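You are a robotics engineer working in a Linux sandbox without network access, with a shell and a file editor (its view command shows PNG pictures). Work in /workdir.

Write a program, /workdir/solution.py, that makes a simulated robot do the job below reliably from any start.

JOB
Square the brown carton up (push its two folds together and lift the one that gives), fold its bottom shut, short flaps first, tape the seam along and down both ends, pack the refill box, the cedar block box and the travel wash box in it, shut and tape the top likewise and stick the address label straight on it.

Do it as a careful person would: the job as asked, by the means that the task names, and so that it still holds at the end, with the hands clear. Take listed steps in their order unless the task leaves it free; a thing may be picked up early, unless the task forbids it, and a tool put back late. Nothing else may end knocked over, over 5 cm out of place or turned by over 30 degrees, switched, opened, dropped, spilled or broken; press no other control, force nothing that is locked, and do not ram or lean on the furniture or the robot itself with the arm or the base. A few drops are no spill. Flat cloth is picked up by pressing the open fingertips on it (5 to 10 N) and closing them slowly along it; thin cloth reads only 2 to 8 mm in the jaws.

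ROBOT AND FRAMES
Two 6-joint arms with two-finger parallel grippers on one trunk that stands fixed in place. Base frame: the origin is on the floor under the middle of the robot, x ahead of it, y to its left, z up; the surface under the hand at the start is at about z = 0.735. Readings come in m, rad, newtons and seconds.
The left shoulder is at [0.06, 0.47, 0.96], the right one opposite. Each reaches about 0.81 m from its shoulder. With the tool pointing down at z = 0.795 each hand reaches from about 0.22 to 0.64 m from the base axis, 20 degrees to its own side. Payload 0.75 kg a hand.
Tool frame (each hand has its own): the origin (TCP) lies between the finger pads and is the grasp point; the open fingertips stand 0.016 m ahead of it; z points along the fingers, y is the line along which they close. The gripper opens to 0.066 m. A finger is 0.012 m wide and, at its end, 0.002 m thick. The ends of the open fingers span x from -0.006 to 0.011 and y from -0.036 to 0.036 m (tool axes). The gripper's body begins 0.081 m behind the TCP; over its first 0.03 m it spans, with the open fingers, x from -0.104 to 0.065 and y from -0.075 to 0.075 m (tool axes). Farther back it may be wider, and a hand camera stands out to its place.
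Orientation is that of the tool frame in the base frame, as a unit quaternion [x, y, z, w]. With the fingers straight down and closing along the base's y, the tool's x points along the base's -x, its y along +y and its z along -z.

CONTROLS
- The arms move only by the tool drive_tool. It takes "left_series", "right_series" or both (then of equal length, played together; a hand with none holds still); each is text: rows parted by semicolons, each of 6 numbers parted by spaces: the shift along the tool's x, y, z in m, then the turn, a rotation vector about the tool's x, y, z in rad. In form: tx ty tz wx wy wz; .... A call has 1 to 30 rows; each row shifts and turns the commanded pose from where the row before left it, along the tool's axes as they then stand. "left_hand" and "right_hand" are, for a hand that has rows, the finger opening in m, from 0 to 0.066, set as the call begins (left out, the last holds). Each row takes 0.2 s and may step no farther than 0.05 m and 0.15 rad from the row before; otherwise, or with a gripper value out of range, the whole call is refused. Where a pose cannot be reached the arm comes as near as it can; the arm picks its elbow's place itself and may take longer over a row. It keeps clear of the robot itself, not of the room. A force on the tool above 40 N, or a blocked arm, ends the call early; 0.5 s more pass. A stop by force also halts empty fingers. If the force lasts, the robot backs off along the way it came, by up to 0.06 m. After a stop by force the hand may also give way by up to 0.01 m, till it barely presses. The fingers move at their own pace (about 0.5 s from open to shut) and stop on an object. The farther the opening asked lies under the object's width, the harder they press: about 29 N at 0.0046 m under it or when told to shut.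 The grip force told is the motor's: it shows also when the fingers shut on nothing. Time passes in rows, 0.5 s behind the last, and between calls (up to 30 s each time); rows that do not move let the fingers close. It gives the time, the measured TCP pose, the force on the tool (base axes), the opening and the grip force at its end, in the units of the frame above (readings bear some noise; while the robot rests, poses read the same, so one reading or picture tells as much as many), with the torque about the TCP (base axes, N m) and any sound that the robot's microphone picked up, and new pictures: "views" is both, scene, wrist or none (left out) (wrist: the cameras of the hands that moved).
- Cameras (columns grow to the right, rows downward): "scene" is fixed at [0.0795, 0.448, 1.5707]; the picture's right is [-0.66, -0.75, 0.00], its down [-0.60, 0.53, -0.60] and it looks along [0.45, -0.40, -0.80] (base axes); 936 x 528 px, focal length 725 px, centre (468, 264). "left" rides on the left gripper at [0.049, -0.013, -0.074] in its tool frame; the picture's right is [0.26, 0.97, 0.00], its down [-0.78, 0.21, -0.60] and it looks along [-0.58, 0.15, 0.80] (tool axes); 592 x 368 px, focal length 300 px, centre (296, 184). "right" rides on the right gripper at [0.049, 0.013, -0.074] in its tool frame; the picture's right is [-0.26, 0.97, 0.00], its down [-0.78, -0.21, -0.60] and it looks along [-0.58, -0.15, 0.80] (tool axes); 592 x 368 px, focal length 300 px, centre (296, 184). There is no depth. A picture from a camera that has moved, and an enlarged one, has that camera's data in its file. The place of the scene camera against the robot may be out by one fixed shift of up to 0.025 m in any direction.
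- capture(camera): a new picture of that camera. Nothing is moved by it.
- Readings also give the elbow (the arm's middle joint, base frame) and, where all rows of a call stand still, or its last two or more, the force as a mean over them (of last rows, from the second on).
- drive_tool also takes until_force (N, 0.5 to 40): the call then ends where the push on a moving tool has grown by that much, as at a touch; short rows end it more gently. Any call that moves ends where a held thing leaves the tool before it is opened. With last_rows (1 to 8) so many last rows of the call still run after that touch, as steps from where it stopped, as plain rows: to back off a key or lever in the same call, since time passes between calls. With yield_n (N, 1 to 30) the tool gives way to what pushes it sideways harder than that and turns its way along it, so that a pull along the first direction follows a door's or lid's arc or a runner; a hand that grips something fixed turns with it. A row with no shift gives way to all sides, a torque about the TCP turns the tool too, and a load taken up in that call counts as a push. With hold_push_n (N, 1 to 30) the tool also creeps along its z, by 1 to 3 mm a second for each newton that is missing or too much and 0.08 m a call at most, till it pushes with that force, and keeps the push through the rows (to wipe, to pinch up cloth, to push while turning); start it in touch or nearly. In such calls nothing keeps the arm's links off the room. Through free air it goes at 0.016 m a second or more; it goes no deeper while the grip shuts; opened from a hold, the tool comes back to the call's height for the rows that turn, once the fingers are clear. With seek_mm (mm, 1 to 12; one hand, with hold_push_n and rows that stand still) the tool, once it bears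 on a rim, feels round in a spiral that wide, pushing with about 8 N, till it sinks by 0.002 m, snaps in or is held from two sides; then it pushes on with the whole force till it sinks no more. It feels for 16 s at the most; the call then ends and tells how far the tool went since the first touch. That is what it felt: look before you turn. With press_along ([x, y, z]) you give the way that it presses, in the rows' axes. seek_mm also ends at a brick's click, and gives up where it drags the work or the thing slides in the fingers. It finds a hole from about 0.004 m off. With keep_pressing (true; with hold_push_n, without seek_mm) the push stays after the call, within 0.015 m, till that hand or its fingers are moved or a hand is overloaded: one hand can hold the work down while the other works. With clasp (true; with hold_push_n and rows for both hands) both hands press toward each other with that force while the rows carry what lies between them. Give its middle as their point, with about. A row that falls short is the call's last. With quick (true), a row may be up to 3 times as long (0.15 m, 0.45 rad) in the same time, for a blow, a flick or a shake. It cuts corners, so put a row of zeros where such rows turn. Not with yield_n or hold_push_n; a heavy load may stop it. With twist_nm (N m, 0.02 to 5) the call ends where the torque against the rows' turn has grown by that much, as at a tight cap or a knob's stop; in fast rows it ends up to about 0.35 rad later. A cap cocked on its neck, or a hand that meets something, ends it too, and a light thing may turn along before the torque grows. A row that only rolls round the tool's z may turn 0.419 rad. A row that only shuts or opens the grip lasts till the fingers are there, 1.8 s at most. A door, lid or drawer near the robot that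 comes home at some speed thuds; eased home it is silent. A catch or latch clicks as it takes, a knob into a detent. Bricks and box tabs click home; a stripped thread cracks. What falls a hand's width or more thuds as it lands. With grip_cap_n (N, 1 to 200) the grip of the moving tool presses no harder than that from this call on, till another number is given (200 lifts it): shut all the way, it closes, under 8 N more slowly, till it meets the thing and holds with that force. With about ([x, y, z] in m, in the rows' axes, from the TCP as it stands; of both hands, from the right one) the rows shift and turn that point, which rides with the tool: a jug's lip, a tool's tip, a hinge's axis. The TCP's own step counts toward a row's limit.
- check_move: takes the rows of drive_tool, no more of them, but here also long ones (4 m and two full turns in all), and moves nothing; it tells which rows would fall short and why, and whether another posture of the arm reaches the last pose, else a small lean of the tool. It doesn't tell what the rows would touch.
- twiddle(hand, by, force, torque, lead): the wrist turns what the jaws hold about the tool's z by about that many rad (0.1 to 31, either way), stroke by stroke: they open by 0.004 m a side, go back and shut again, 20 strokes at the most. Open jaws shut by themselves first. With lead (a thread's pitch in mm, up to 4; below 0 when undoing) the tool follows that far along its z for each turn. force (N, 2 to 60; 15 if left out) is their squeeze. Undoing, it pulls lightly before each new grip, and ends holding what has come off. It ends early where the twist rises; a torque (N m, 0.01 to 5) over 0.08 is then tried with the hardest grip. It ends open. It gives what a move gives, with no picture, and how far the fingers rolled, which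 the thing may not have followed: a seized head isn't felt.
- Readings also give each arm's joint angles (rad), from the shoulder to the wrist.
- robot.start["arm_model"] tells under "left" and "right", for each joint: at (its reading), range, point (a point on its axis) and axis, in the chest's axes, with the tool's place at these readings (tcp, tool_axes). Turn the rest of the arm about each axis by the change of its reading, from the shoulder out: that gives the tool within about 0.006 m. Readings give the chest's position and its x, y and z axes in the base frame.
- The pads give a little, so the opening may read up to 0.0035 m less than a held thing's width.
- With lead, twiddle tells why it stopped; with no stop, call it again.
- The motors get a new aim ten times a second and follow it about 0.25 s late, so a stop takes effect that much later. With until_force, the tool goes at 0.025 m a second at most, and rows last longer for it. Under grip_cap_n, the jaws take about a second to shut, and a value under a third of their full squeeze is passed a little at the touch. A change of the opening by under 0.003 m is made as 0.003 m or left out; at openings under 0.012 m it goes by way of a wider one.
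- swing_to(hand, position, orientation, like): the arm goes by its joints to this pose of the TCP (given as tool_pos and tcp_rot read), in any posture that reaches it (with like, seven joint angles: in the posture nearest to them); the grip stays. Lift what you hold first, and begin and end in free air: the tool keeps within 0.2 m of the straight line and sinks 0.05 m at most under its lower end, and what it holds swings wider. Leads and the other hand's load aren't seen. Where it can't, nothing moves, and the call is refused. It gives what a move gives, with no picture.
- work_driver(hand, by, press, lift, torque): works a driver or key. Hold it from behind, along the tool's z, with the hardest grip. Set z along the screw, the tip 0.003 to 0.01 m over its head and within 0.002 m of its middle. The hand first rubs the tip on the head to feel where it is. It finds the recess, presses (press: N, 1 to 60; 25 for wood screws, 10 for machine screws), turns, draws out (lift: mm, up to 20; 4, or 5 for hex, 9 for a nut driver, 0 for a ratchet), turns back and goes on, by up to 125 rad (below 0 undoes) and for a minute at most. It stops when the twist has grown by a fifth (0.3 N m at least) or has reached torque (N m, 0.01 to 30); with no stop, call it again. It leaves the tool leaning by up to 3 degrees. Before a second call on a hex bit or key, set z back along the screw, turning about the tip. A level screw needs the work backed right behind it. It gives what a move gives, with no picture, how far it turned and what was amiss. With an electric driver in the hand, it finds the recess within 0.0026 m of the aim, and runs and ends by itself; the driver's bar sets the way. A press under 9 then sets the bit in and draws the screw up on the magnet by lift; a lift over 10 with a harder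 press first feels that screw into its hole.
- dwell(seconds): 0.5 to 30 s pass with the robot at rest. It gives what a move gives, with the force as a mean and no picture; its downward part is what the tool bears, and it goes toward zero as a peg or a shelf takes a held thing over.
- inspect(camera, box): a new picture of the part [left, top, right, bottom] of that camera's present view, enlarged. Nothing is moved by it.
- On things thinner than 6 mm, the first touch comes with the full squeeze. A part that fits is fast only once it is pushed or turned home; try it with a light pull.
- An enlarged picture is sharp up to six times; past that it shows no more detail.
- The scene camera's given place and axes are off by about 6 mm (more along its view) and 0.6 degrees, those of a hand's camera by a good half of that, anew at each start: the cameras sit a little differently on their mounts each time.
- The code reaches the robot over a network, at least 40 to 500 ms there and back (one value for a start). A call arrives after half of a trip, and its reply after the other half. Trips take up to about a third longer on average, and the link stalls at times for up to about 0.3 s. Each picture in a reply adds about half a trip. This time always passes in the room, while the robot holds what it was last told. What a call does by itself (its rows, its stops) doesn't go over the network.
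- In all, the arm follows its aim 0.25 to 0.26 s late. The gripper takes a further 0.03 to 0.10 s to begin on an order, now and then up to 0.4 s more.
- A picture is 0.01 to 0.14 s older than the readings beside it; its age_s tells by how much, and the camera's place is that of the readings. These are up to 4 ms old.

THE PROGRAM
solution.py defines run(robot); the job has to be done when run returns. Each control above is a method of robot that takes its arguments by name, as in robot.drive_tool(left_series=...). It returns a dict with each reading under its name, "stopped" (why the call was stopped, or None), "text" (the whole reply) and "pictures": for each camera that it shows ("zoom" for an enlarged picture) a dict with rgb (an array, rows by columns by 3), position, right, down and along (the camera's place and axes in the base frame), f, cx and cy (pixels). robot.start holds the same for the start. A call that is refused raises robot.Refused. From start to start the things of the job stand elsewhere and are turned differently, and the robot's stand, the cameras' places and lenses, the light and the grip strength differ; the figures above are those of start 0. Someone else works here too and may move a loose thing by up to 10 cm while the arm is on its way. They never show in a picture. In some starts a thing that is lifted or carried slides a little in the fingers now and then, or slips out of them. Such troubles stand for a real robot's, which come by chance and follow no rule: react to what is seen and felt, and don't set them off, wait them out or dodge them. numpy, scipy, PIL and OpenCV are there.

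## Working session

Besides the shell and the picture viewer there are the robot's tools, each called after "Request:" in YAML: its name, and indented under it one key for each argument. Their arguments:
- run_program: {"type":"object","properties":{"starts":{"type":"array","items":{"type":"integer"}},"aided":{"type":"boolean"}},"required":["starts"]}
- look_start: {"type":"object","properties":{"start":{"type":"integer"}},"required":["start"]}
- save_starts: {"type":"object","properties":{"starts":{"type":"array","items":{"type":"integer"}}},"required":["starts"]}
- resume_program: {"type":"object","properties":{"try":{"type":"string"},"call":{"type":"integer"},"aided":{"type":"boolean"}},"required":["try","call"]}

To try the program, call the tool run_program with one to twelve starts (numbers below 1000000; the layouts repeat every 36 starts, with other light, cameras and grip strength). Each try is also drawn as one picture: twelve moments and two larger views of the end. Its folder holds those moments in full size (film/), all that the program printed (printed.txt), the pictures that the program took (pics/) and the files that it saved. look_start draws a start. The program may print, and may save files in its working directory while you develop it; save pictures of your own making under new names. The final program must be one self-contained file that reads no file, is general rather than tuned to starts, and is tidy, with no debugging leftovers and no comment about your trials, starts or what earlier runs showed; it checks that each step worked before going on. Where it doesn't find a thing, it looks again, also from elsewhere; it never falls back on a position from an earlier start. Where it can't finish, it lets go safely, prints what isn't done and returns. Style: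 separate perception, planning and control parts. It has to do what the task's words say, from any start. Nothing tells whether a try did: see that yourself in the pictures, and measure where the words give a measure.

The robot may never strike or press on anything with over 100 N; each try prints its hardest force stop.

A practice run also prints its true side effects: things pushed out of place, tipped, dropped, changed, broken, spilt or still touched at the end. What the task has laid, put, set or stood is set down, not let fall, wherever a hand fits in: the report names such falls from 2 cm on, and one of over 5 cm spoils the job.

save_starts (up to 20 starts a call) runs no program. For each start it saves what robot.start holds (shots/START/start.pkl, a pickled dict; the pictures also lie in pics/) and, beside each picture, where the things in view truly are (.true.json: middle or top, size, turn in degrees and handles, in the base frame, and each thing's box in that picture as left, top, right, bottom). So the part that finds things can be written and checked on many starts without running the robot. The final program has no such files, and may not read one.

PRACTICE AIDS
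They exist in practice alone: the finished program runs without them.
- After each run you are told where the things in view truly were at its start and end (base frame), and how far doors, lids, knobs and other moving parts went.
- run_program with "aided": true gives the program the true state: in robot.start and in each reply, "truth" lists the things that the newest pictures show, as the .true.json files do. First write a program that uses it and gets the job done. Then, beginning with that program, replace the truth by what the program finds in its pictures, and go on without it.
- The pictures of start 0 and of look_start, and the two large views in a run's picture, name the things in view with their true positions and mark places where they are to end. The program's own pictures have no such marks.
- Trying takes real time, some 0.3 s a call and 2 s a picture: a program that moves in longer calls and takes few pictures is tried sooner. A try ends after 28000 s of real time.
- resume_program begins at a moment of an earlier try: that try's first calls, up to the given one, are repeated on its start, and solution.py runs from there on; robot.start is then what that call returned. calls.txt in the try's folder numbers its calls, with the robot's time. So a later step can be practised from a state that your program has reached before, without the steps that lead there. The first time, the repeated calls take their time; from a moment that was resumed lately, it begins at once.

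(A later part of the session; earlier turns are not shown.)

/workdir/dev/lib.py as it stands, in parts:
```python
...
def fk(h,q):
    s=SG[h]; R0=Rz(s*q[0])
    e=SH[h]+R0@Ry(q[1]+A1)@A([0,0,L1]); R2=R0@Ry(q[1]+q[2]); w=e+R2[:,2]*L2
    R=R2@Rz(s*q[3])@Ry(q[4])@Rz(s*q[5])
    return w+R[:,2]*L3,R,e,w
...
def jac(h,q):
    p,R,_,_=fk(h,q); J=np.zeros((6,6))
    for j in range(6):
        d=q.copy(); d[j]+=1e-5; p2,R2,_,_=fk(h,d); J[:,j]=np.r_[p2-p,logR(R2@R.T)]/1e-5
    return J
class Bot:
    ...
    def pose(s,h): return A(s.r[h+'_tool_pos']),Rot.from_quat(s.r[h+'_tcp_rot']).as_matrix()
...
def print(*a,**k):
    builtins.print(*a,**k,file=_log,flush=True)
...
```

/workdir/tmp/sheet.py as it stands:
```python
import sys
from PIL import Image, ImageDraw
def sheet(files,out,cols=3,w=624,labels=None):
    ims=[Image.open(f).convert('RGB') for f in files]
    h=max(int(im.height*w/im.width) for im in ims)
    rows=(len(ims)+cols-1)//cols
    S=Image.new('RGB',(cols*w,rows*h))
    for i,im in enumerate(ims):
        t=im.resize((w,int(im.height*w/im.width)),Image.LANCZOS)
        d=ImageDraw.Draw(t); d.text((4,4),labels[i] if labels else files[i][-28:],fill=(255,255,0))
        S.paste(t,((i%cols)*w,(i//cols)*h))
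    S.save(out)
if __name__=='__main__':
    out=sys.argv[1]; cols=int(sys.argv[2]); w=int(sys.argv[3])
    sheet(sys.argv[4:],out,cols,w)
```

View /workdir/tmp/s1.png

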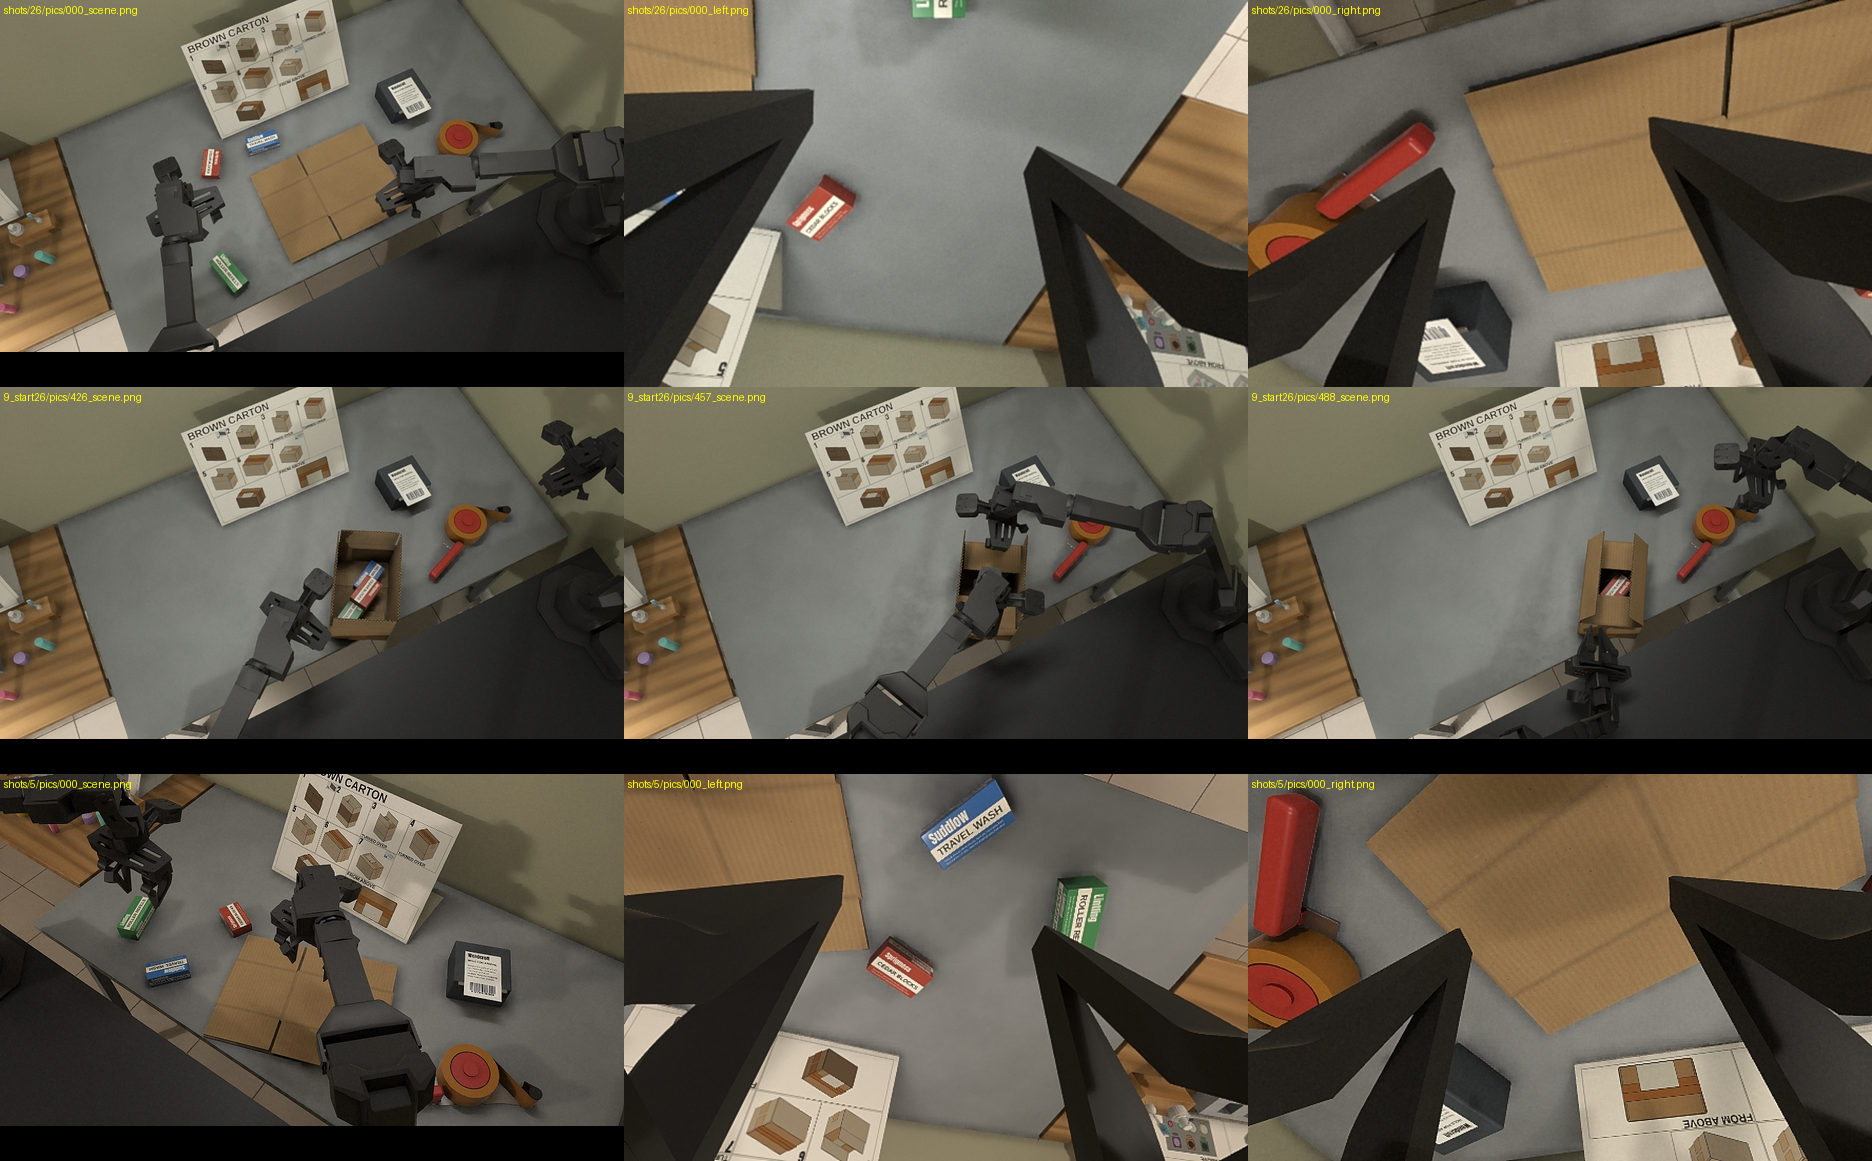

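```bash
cd /workdir; ls runs/*/pics/*zoom*.png | awk -F/ '{print $2}' | uniq -c | tr '\n' ' '; echo; ls runs/006_start12/pics runs/007_start26/pics runs/074_start26/pics runs/075_start26/pics | grep png | tr '\n' ' '; python3 - <<'E'
import pickle
t=pickle.load(open('/workdir/tmp/truth0.pkl','rb'))
import collections
c=collections.Counter(n for s in t for n in t[s]); print(c)
for s in (0,5,12,26):
    for n in t[s]:
        if 'leaf' in n or 'stand' in n or 'sheet' in n or 'card' in n: print(s,t[s][n])
E
```

```text
      3 005_start2       3 005_start4       1 017_start26      10 021_start26       8 022_start26       3 044_start26       6 045_start26       4 046_start26       4 047_start26       2 048_start26      11 049_start26       7 050_start26      12 051_start26      10 052_start26      11 053_start26       1 054_start26       1 071_start26       3 072_start26      10 073_start26       6 074_start26       6 075_start26      10 076_start26 
000_left.png 000_right.png 000_scene.png 000_left.png 000_right.png 000_scene.png 008_scene.png 011_scene.png 013_scene.png 015_scene.png 017_scene.png 019_scene.png 626_scene.png 632_zoom.png 633_right.png 637_zoom.png 638_right.png 640_zoom.png 641_right.png 643_zoom.png 644_right.png 646_zoom.png 647_right.png 649_zoom.png 650_right.png 635_right.png 638_zoom.png 639_right.png 641_zoom.png 642_right.png 644_zoom.png 645_right.png 647_zoom.png 648_right.png 650_zoom.png 651_right.png 653_zoom.png 654_right.png Counter({'brown carton inside': 36, 'travel wash box': 36, 'address label': 36, 'brown carton left bottom flap': 36, 'brown carton back wall': 36, 'brown carton back bottom flap': 36, 'brown carton front bottom flap': 36, 'brown carton left wall': 36, 'brown carton back top flap': 36, 'brown carton front top flap': 36,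 'brown carton left top flap': 36, 'brown carton': 34, 'cedar block box': 34, 'refill box': 34, 'red tape gun': 27, 'label feeder': 15, 'carton leaflet': 7, 'brown carton right bottom flap': 1, 'brown carton right wall': 1})
0 {'name': 'carton leaflet', 'centre': [0.747, 0.006, 0.868], 'size': [0.42, 0.193, 0.265], 'yaw': -93.0, 'tilt': 0, 'foot_top_z': [0.735, 1.0], 'box': [222, 0, 544, 259]}
```

```bash
cd /workdir; cat runs/*/log.txt | grep -h "^STOP" | sed 's/[0-9.]\+/N/g' | sort | uniq -c | sort -rn | cut -c1-420 | head -20; cat runs/*/log.txt | grep -h '!!' | sed 's/[0-9.]\+/N/g' | sort | uniq -c | sort -rn | cut -c1-420 | head -20; head -5 runs/076_start26/calls.txt | cut -c1-300; cat runs/028_start26/solution.py; cat runs/075_start26/solution.py;  cat runs/076_start26/solution.py
```

```text
      5 STOP stopped in row N (right hand): the force on the tool passed its limit at N N (the readings are from after the stop); the commanded pose is now the measured one
      5 STOP stopped in row N (left hand): the held thing left the tool; the commanded pose is now the measured one
      3 STOP stopped in row N (right hand): the held thing left the tool; the commanded pose is now the measured one
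      3 STOP stopped in row N (left hand): the arm was blocked; the commanded pose is now the measured one
      2 STOP stopped in row N (right hand): the force on the tool changed by as much as was asked; the commanded pose now lies on the row's line, as far along as the tool got
      2 STOP stopped in row N (right hand): the arm was blocked (hand on something outside); the commanded pose is now the measured one
      1 STOP stopped in row N (right hand): the arm was blocked; the commanded pose is now the measured one
      1 STOP stopped in row N (left hand): the force on the tool passed its limit at N N (the readings are from after the stop); the commanded pose is now the measured one
      1 STOP stopped in row N (left hand): the force on the tool changed by as much as was asked; the commanded pose now lies on the row's line, as far along as the tool got
      1 STOP stopped in row N (left hand): the arm was blocked (hand on something outside); the commanded pose is now the measured one
     33    !! N heard: rip
      5    !! N heard: snap
      3    !! N left hand out of reach, approached as far as the arm can: row N (row N: the arm would meet the other arm; short by N m and N rad)
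      2    !! N left hand out of reach, approached as far as the arm can: row N (row N: the arm would meet the robot's body; short by N m and N rad)
      1    !! N right hand out of reach, approached as far as the arm can: row N (row N: the arm would meet the robot's body; short by N m and N rad)
      1    !! N left hand out of reach, approached as far as the arm can: row N (row N: joint N at its end (N is at the shoulder); short by N m and N rad)
      1    !! N heard: snap, rip, rip
      1    !! N heard: rip, rip
1 1.6 s swing_to
2 3.2 s swing_to
3 4.8 s drive_tool
4 5.6 s drive_tool
5 6.5 s drive_tool
import sys; sys.path.insert(0,'/workdir/dev')
from lib import *
from steps import *
def run(robot):
    b=Bot(robot,('026_start26',36))
    c=b.truth['c']; ex=Rz(rad(c['yaw']))@X; Hh=A(b.truth['c back bottom flap']['pivot']); print(Hh)
    b.swing('right',A([0.28,-0.42,1.08]),DOWN)
    H0=Hh-0.012*Z
    p,R=pinch_pose(H0,ex,15,back=0.06)
    print(ik('left',p,R),ik('left',p,R,True))
    b.swing('left',p+0.03*Z,R,FL); b.mv('left',(p,R),g=0.066); b.settle('left')
    b.mv('left',pinch_pose(H0,ex,15),v=0.02); snap(b)
    b.mv('left',pinch_pose(Hh,ex,15),g=0,hold=5); b.rep('left'); snap(b)
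    e1=Rz(rad(55))@-Y; spot=A([0.37,-0.05,TZ]); Hf=spot+0.0765*np.cross(Z,e1)+0.206*Z
    b.mv('left',pinch_pose(Hh+0.11*Z,ex,42),v=0.015); snap(b)
    e2=unit(ex+e1); Hm=A([*(Hh+Hf)[:2]/2,Hh[2]+0.125])
    b.mv('left',pinch_pose(Hm,e2,60),v=0.015,w=0.08); snap(b)
    Hm=A([*Hf[:2],Hh[2]+0.125])
    b.mv('left',pinch_pose(Hm,e1,80),v=0.015,w=0.08); snap(b)
    b.mv('left',pinch_pose(Hm-0.01*Z,e1,97),v=0.015,w=0.08); snap(b)
    b.mv('left',pinch_pose(Hf+0.02*Z,e1,97),v=0.01); snap(b)
    b.mv('left',pinch_pose(Hf,e1,90),v=0.005); b.rep('left'); snap(b)
    b.mv('left',b.aim['left'],g=0.03,hold=3)
    b.mv('left',pinch_pose(Hf,e1,90,back=0.07)); snap(b)
FL=False
import sys; sys.path.insert(0,'/workdir/dev')
from lib import *
from steps import *
def run(robot):
    b=Bot(robot,('074_start26',551)); h='right'
    t=b.truth['address label']; c=A(t['centre']); f=np.cross(Z,Rz(rad(t['yaw']))@X); s=np.cross(Z,f)
    def P(d,z,pitch=15): return at(c+(d-0.057+0.009)*f+(z+0.010)*Z,frame(f*np.cos(rad(pitch))-Z*np.sin(rad(pitch)),x=-s))
    def see(tag):
        b.zoom(tip(b,h)+0.03*f,0.11); b.call('capture',camera=h); b.rep(h,tag); t=b.truth['address label']; print('   ',t['at'],t['centre'],t['yaw'],t['tilt'],t['size'],t['foot_top_z'])
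    b.mv(h,P(-0.02,0.0)); b.settle(h)
    b.mv(h,P(0.015,0.0),v=0.008); b.settle(h); see('in')
    b.mv(h,P(0.015,0.0),g=0,hold=4); see('shut')
    b.mv(h,P(0.0,0.005),v=0.004); see('back')
    b.mv(h,P(-0.01,0.02),v=0.005); see('up')
    b.mv(h,P(-0.01,0.06),v=0.006); see('up2')
    b.mv(h,P(0.0,0.15),v=0.008); see('up3')
import sys; sys.path.insert(0,'/workdir/dev')
from lib import *
from steps import *
def run(robot):
    b=Bot(robot,('075_start26',570)); h='right'
    C,ex,ey=upright(b); zt=0.137; O=C-0.037*ey+zt*Z
    def P(s,z,pitch=28): return at(O+s*ex+z*Z,frame(-ex*np.cos(rad(pitch))-Z*np.sin(rad(pitch)),x=-ey*SGN))
    SGN=-1
    L=lambda s,z,y=0: at(O+s*ex+y*ey+z*Z,hold_R(ex,28))
    def see(tag):
        b.zoom(O+0.02*ex,0.13); b.rep(h,tag); t=b.truth['address label']; d=A(t['centre'])-O
        print('   ',t['at'],np.round([d@ex,d@ey,d[2]],4),t['yaw']-deg(np.arctan2(ex[1],ex[0])),t['tilt'],np.round(A(t['foot_top_z'])-O[2],3))
    print(b.q(h),ik(h,*P(0.02,0.1)),ik(h,*P(0.02,0.1),True))
    jm(b,h,P(0.02,0.12)); b.settle(h); see('above')
    jm(b,'left',[L(-0.12,0.15),L(-0.09,0.06)],g=0); b.call('capture',camera='left')
    b.mv(h,P(0.018,0.07),v=0.008); see('70')
    b.mv(h,[P(0.03,0.05),P(0.036,0.035)],v=0.005); see('35')
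    b.mv(h,[P(0.04,0.02),P(0.04,0.013)],v=0.005); see('13'); b.call('capture',camera='left')
    b.mv('left',[L(-0.04,0.03),L(-0.04,0.002)],v=0.01); b.mv('left',b.aim['left'],F=-8*Z,hold=2); see('pressed')
    b.mv(h,b.aim[h],g=0.01,hold=2); see('open')
    b.mv(h,P(0.07,0.016),v=0.005); see('out')
    b.mv(h,(P(0.075,0.06)[0]-0.1*ey,P(0,0)[1])); see('away')
    b.mv('left',[L(0.045,0.002)],v=0.008); see('rub')
    b.mv('left',b.aim['left'],F=0*Z); b.by('left',0.08*Z-0.03*ex); see('end'); b.call('capture',camera='left')
```

```bash
mkdir -p /workdir/src && cd /workdir/src && cat > a_base.py <<'E'
"""Erects, tapes, packs, shuts and labels a carton with a two-armed robot.

Parts: geometry and kinematics, perception, planning, control, and the job's steps.
Lengths are in m and forces in N. Angles are in rad in the kinematics and the
estimator, and in degrees where a hand pose is described.
"""
import re
from collections import namedtuple

import cv2
import numpy as np
from scipy.ndimage import map_coordinates
from scipy.spatial.transform import Rotation

# ----------------------------------------------------------------------------
# Geometry and kinematics
# ----------------------------------------------------------------------------
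X, Y, Z = np.eye(3)
NO_FORCE = np.zeros(3)
TABLE = 0.735
HANDS = ("left", "right")
MIRROR = {"left": -1, "right": 1}
SHOULDER = {"left": np.array([0.06, 0.47, 0.96]), "right": np.array([0.06, -0.47, 0.96])}
UPPER_ARM, UPPER_ARM_BEND, FOREARM, HAND_LENGTH = 0.3059, 0.1958, 0.3, 0.1997
JOINT_LOW = np.array([-3.054, -1.815, 0.035, -3.054, -1.8326, -3.054])
JOINT_HIGH = np.array([3.054, 1.2217, 3.1067, 3.054, 2.199, 3.054])
FINGERTIP = 0.016
WIDE_OPEN = 0.066

Pose = namedtuple("Pose", "p R")


class Failed(Exception):
    """A step did not work."""


def vec(*values):
    return np.array(values, float)


def unit(v):
    return v / np.linalg.norm(v)


def flat(v):
    return v * vec(1, 1, 0)


def heading(yaw):
    return vec(np.cos(yaw), np.sin(yaw), 0)


def bearing(v):
    return np.arctan2(v[1], v[0])


def wrap(angle, period=2 * np.pi):
    return (angle + period / 2) % period - period / 2


def swing(start, toward, degrees):
    """The unit vector `start`, turned toward the perpendicular one."""
    return start * np.cos(np.radians(degrees)) + toward * np.sin(np.radians(degrees))


def spin(axis, angle):
    """Rotation about the axis 0, 1 or 2, for one angle or an array of them."""
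    i, j = (axis + 1) % 3, (axis + 2) % 3
    out = np.zeros(np.shape(angle) + (3, 3))
    out[..., axis, axis] = 1
    out[..., i, i] = out[..., j, j] = np.cos(angle)
    out[..., j, i] = np.sin(angle)
    out[..., i, j] = -out[..., j, i]
    return out


def turn(rotation_vector):
    return cv2.Rodrigues(np.asarray(rotation_vector, float))[0]


def turn_between(first, second):
    """Rotation vector from one orientation to another, in the first one's axes."""
    return Rotation.from_matrix(first.T @ second).as_rotvec()


def frame(z, x):
    """Orientation with the given z axis and its x axis nearest to the given one."""
    z = unit(z)
    x = unit(x - z * (x @ z))
    return np.column_stack([x, np.cross(z, x), z])


def tips_at(point, orientation):
    """Tool pose that has the middle between the fingertips at the point."""
    return Pose(point - FINGERTIP * orientation[:, 2], orientation)


def shifted(pose, shift):
    return Pose(pose.p + shift, pose.R)


def chain(hand, q):
    """Elbow, wrist and tool pose for one set of joint angles or an array of them."""
    q = np.moveaxis(q, -1, 0)
    side = MIRROR[hand]
    waist = spin(2, side * q[0])
    elbow = SHOULDER[hand] + UPPER_ARM * (waist @ spin(1, q[1] + UPPER_ARM_BEND))[..., 2]
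    forearm = waist @ spin(1, q[1] + q[2])
    wrist = elbow + FOREARM * forearm[..., 2]
    tool = forearm @ spin(2, side * q[3]) @ spin(1, q[4]) @ spin(2, side * q[5])
    return elbow, wrist, Pose(wrist + HAND_LENGTH * tool[..., 2], tool)


def tool_pose(hand, q):
    return chain(hand, q)[2]


def reach(hand, pose):
    """Distance from the shoulder to the wrist at this tool pose."""
    return np.linalg.norm(pose.p - HAND_LENGTH * pose.R[:, 2] - SHOULDER[hand])


def postures(hand, pose):
    """Joint angles for a pose with the wrist bent either way, stretched out if it is too far."""
    side = MIRROR[hand]
    to_wrist = pose.p - HAND_LENGTH * pose.R[:, 2] - SHOULDER[hand]
    cosine = (to_wrist @ to_wrist - UPPER_ARM ** 2 - FOREARM ** 2) / (2 * UPPER_ARM * FOREARM)
    bend = np.arccos(np.clip(cosine, -1, 0.9995))
    lean = (np.arctan2(np.hypot(*to_wrist[:2]), to_wrist[2])
            - np.arctan2(FOREARM * np.sin(bend), UPPER_ARM + FOREARM * np.cos(bend)))
    waist = bearing(to_wrist)
    m = (spin(2, waist) @ spin(1, lean + bend)).T @ pose.R
    pitch = np.arccos(np.clip(m[2, 2], -1, 1))
    first, last = np.arctan2(m[1, 2], m[0, 2]), np.arctan2(m[2, 1], -m[2, 0])
    arm = [side * waist, lean - UPPER_ARM_BEND, bend + UPPER_ARM_BEND]
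    return [vec(*arm, side * first, pitch, side * last),
            vec(*arm, side * wrap(first + np.pi), -pitch, side * wrap(last + np.pi))]


def nearest_posture(hand, pose, near):
    return min(postures(hand, pose), key=lambda q: np.abs(q - near).sum())


def joint_margin(q):
    return min((q - JOINT_LOW).min(), (JOINT_HIGH - q).min())


def jacobian(hand, q):
    """Shift of the TCP (upper rows) and turn of the tool (lower rows) for each joint."""
    side = MIRROR[hand]
    elbow, wrist, tool = chain(hand, q)
    forearm = spin(2, side * q[0]) @ spin(1, q[1] + q[2])
    across = forearm[:, 1]
    axes = np.array([side * Z, across, across, side * forearm[:, 2],
                     (forearm @ spin(2, side * q[3]))[:, 1], side * tool.R[:, 2]])
    points = np.array([SHOULDER[hand], SHOULDER[hand], elbow, wrist, wrist, wrist])
    return np.vstack([np.cross(axes, tool.p - points).T, axes.T])


E
cd /workdir; python3 - <<'E'
import sys; sys.path[:0]=['dev','src']
import lib, a_base as b, numpy as np, pickle
q=np.array([.3,.2,1.2,.5,.9,-.4])
for h in b.HANDS:
    print(np.abs(lib.fk(h,q)[0]-b.tool_pose(h,q).p).max(), np.abs(lib.jac(h,q)-b.jacobian(h,q)).max(), b.postures(h,b.tool_pose(h,q)))
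import timeit; print(timeit.timeit(lambda:b.chain('left',q),number=1000))
for s in (0,7,19,33):
    st=pickle.load(open(f'shots/{s}/start.pkl','rb'))
    for h in b.HANDS:
        P=b.Pose(np.array(st[h+'_tool_pos']),b.Rotation.from_quat(st[h+'_tcp_rot']).as_matrix()); qq=np.delete(st[h+'_joint angles'],2)
        print(s,h,np.round(b.nearest_posture(h,P,qq)-qq,4), P.p)
print([k for k in st]); print({k:v for k,v in st['pictures']['left'].items() if k!='rgb'})
E
python3 tmp/sheet.py tmp/s1.png 3 624 runs/005_start2/pics/*zoom.png runs/005_start4/pics/*zoom.png runs/074_start26/pics/632_zoom.png runs/074_start26/pics/633_right.png runs/017_start26/pics/*zoom.png
```

```text
0.0 2.6712850344778882e-06 [array([ 0.3,  0.2,  1.2,  0.5,  0.9, -0.4]), array([ 0.3   ,  0.2   ,  1.2   , -2.6416, -0.9   ,  2.7416])]
0.0 2.6712850344778882e-06 [array([ 0.3,  0.2,  1.2,  0.5,  0.9, -0.4]), array([ 0.3   ,  0.2   ,  1.2   , -2.6416, -0.9   ,  2.7416])]
0.03365186399969389
0 left [ 0.0003  0.0001 -0.0005  0.0019 -0.0007 -0.0007] [0.4101 0.2969 0.9804]
0 right [ 0.001  -0.0024  0.0037 -0.0012 -0.0033 -0.0018] [ 0.351  -0.0225  1.0293]
7 left [ 0.0011 -0.0016  0.0017 -0.0028 -0.0008  0.0022] [0.3804 0.1711 0.9716]
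7 right [ 0.0009  0.0004 -0.0016 -0.0018 -0.0006  0.0017] [ 0.2787 -0.0741  1.0538]
19 left [ 0.0005 -0.0004  0.0015 -0.0019 -0.0013  0.0015] [0.3683 0.1971 0.9904]
19 right [-0.0008 -0.0006  0.0019 -0.0005 -0.0025  0.0003] [ 0.3374 -0.102   1.0234]
33 left [-0.0005 -0.0004 -0.0004  0.0006 -0.001  -0.0006] [0.42   0.2142 0.9798]
33 right [ 0.0008  0.0024 -0.0018 -0.0023  0.0014 -0.0002] [ 0.3448 -0.072   0.9997]
['stopped', 'text', 'time', 'left_tool_pos', 'left_tcp_rot', 'left_wrist_force', 'left_ft_torque', 'left_grip_width', 'left_grasp_force', 'left_joint angles', 'left_elbow', 'right_tool_pos', 'right_tcp_rot', 'right_wrist_force', 'right_ft_torque', 'right_grip_width', 'right_grasp_force', 'right_joint angles', 'right_elbow', 'chest position', 'chest axes', 'pictures', 'arm_model']
{'position': array([0.3733, 0.2016, 1.0549]), 'right': array([-0.2541,  0.9671,  0.0175]), 'down': array([0.7865, 0.196 , 0.5857]), 'along': array([ 0.5629,  0.1626, -0.8103]), 'f': 299.6, 'cx': 296.0, 'cy': 184.0, 'age_s': 0.031}
```

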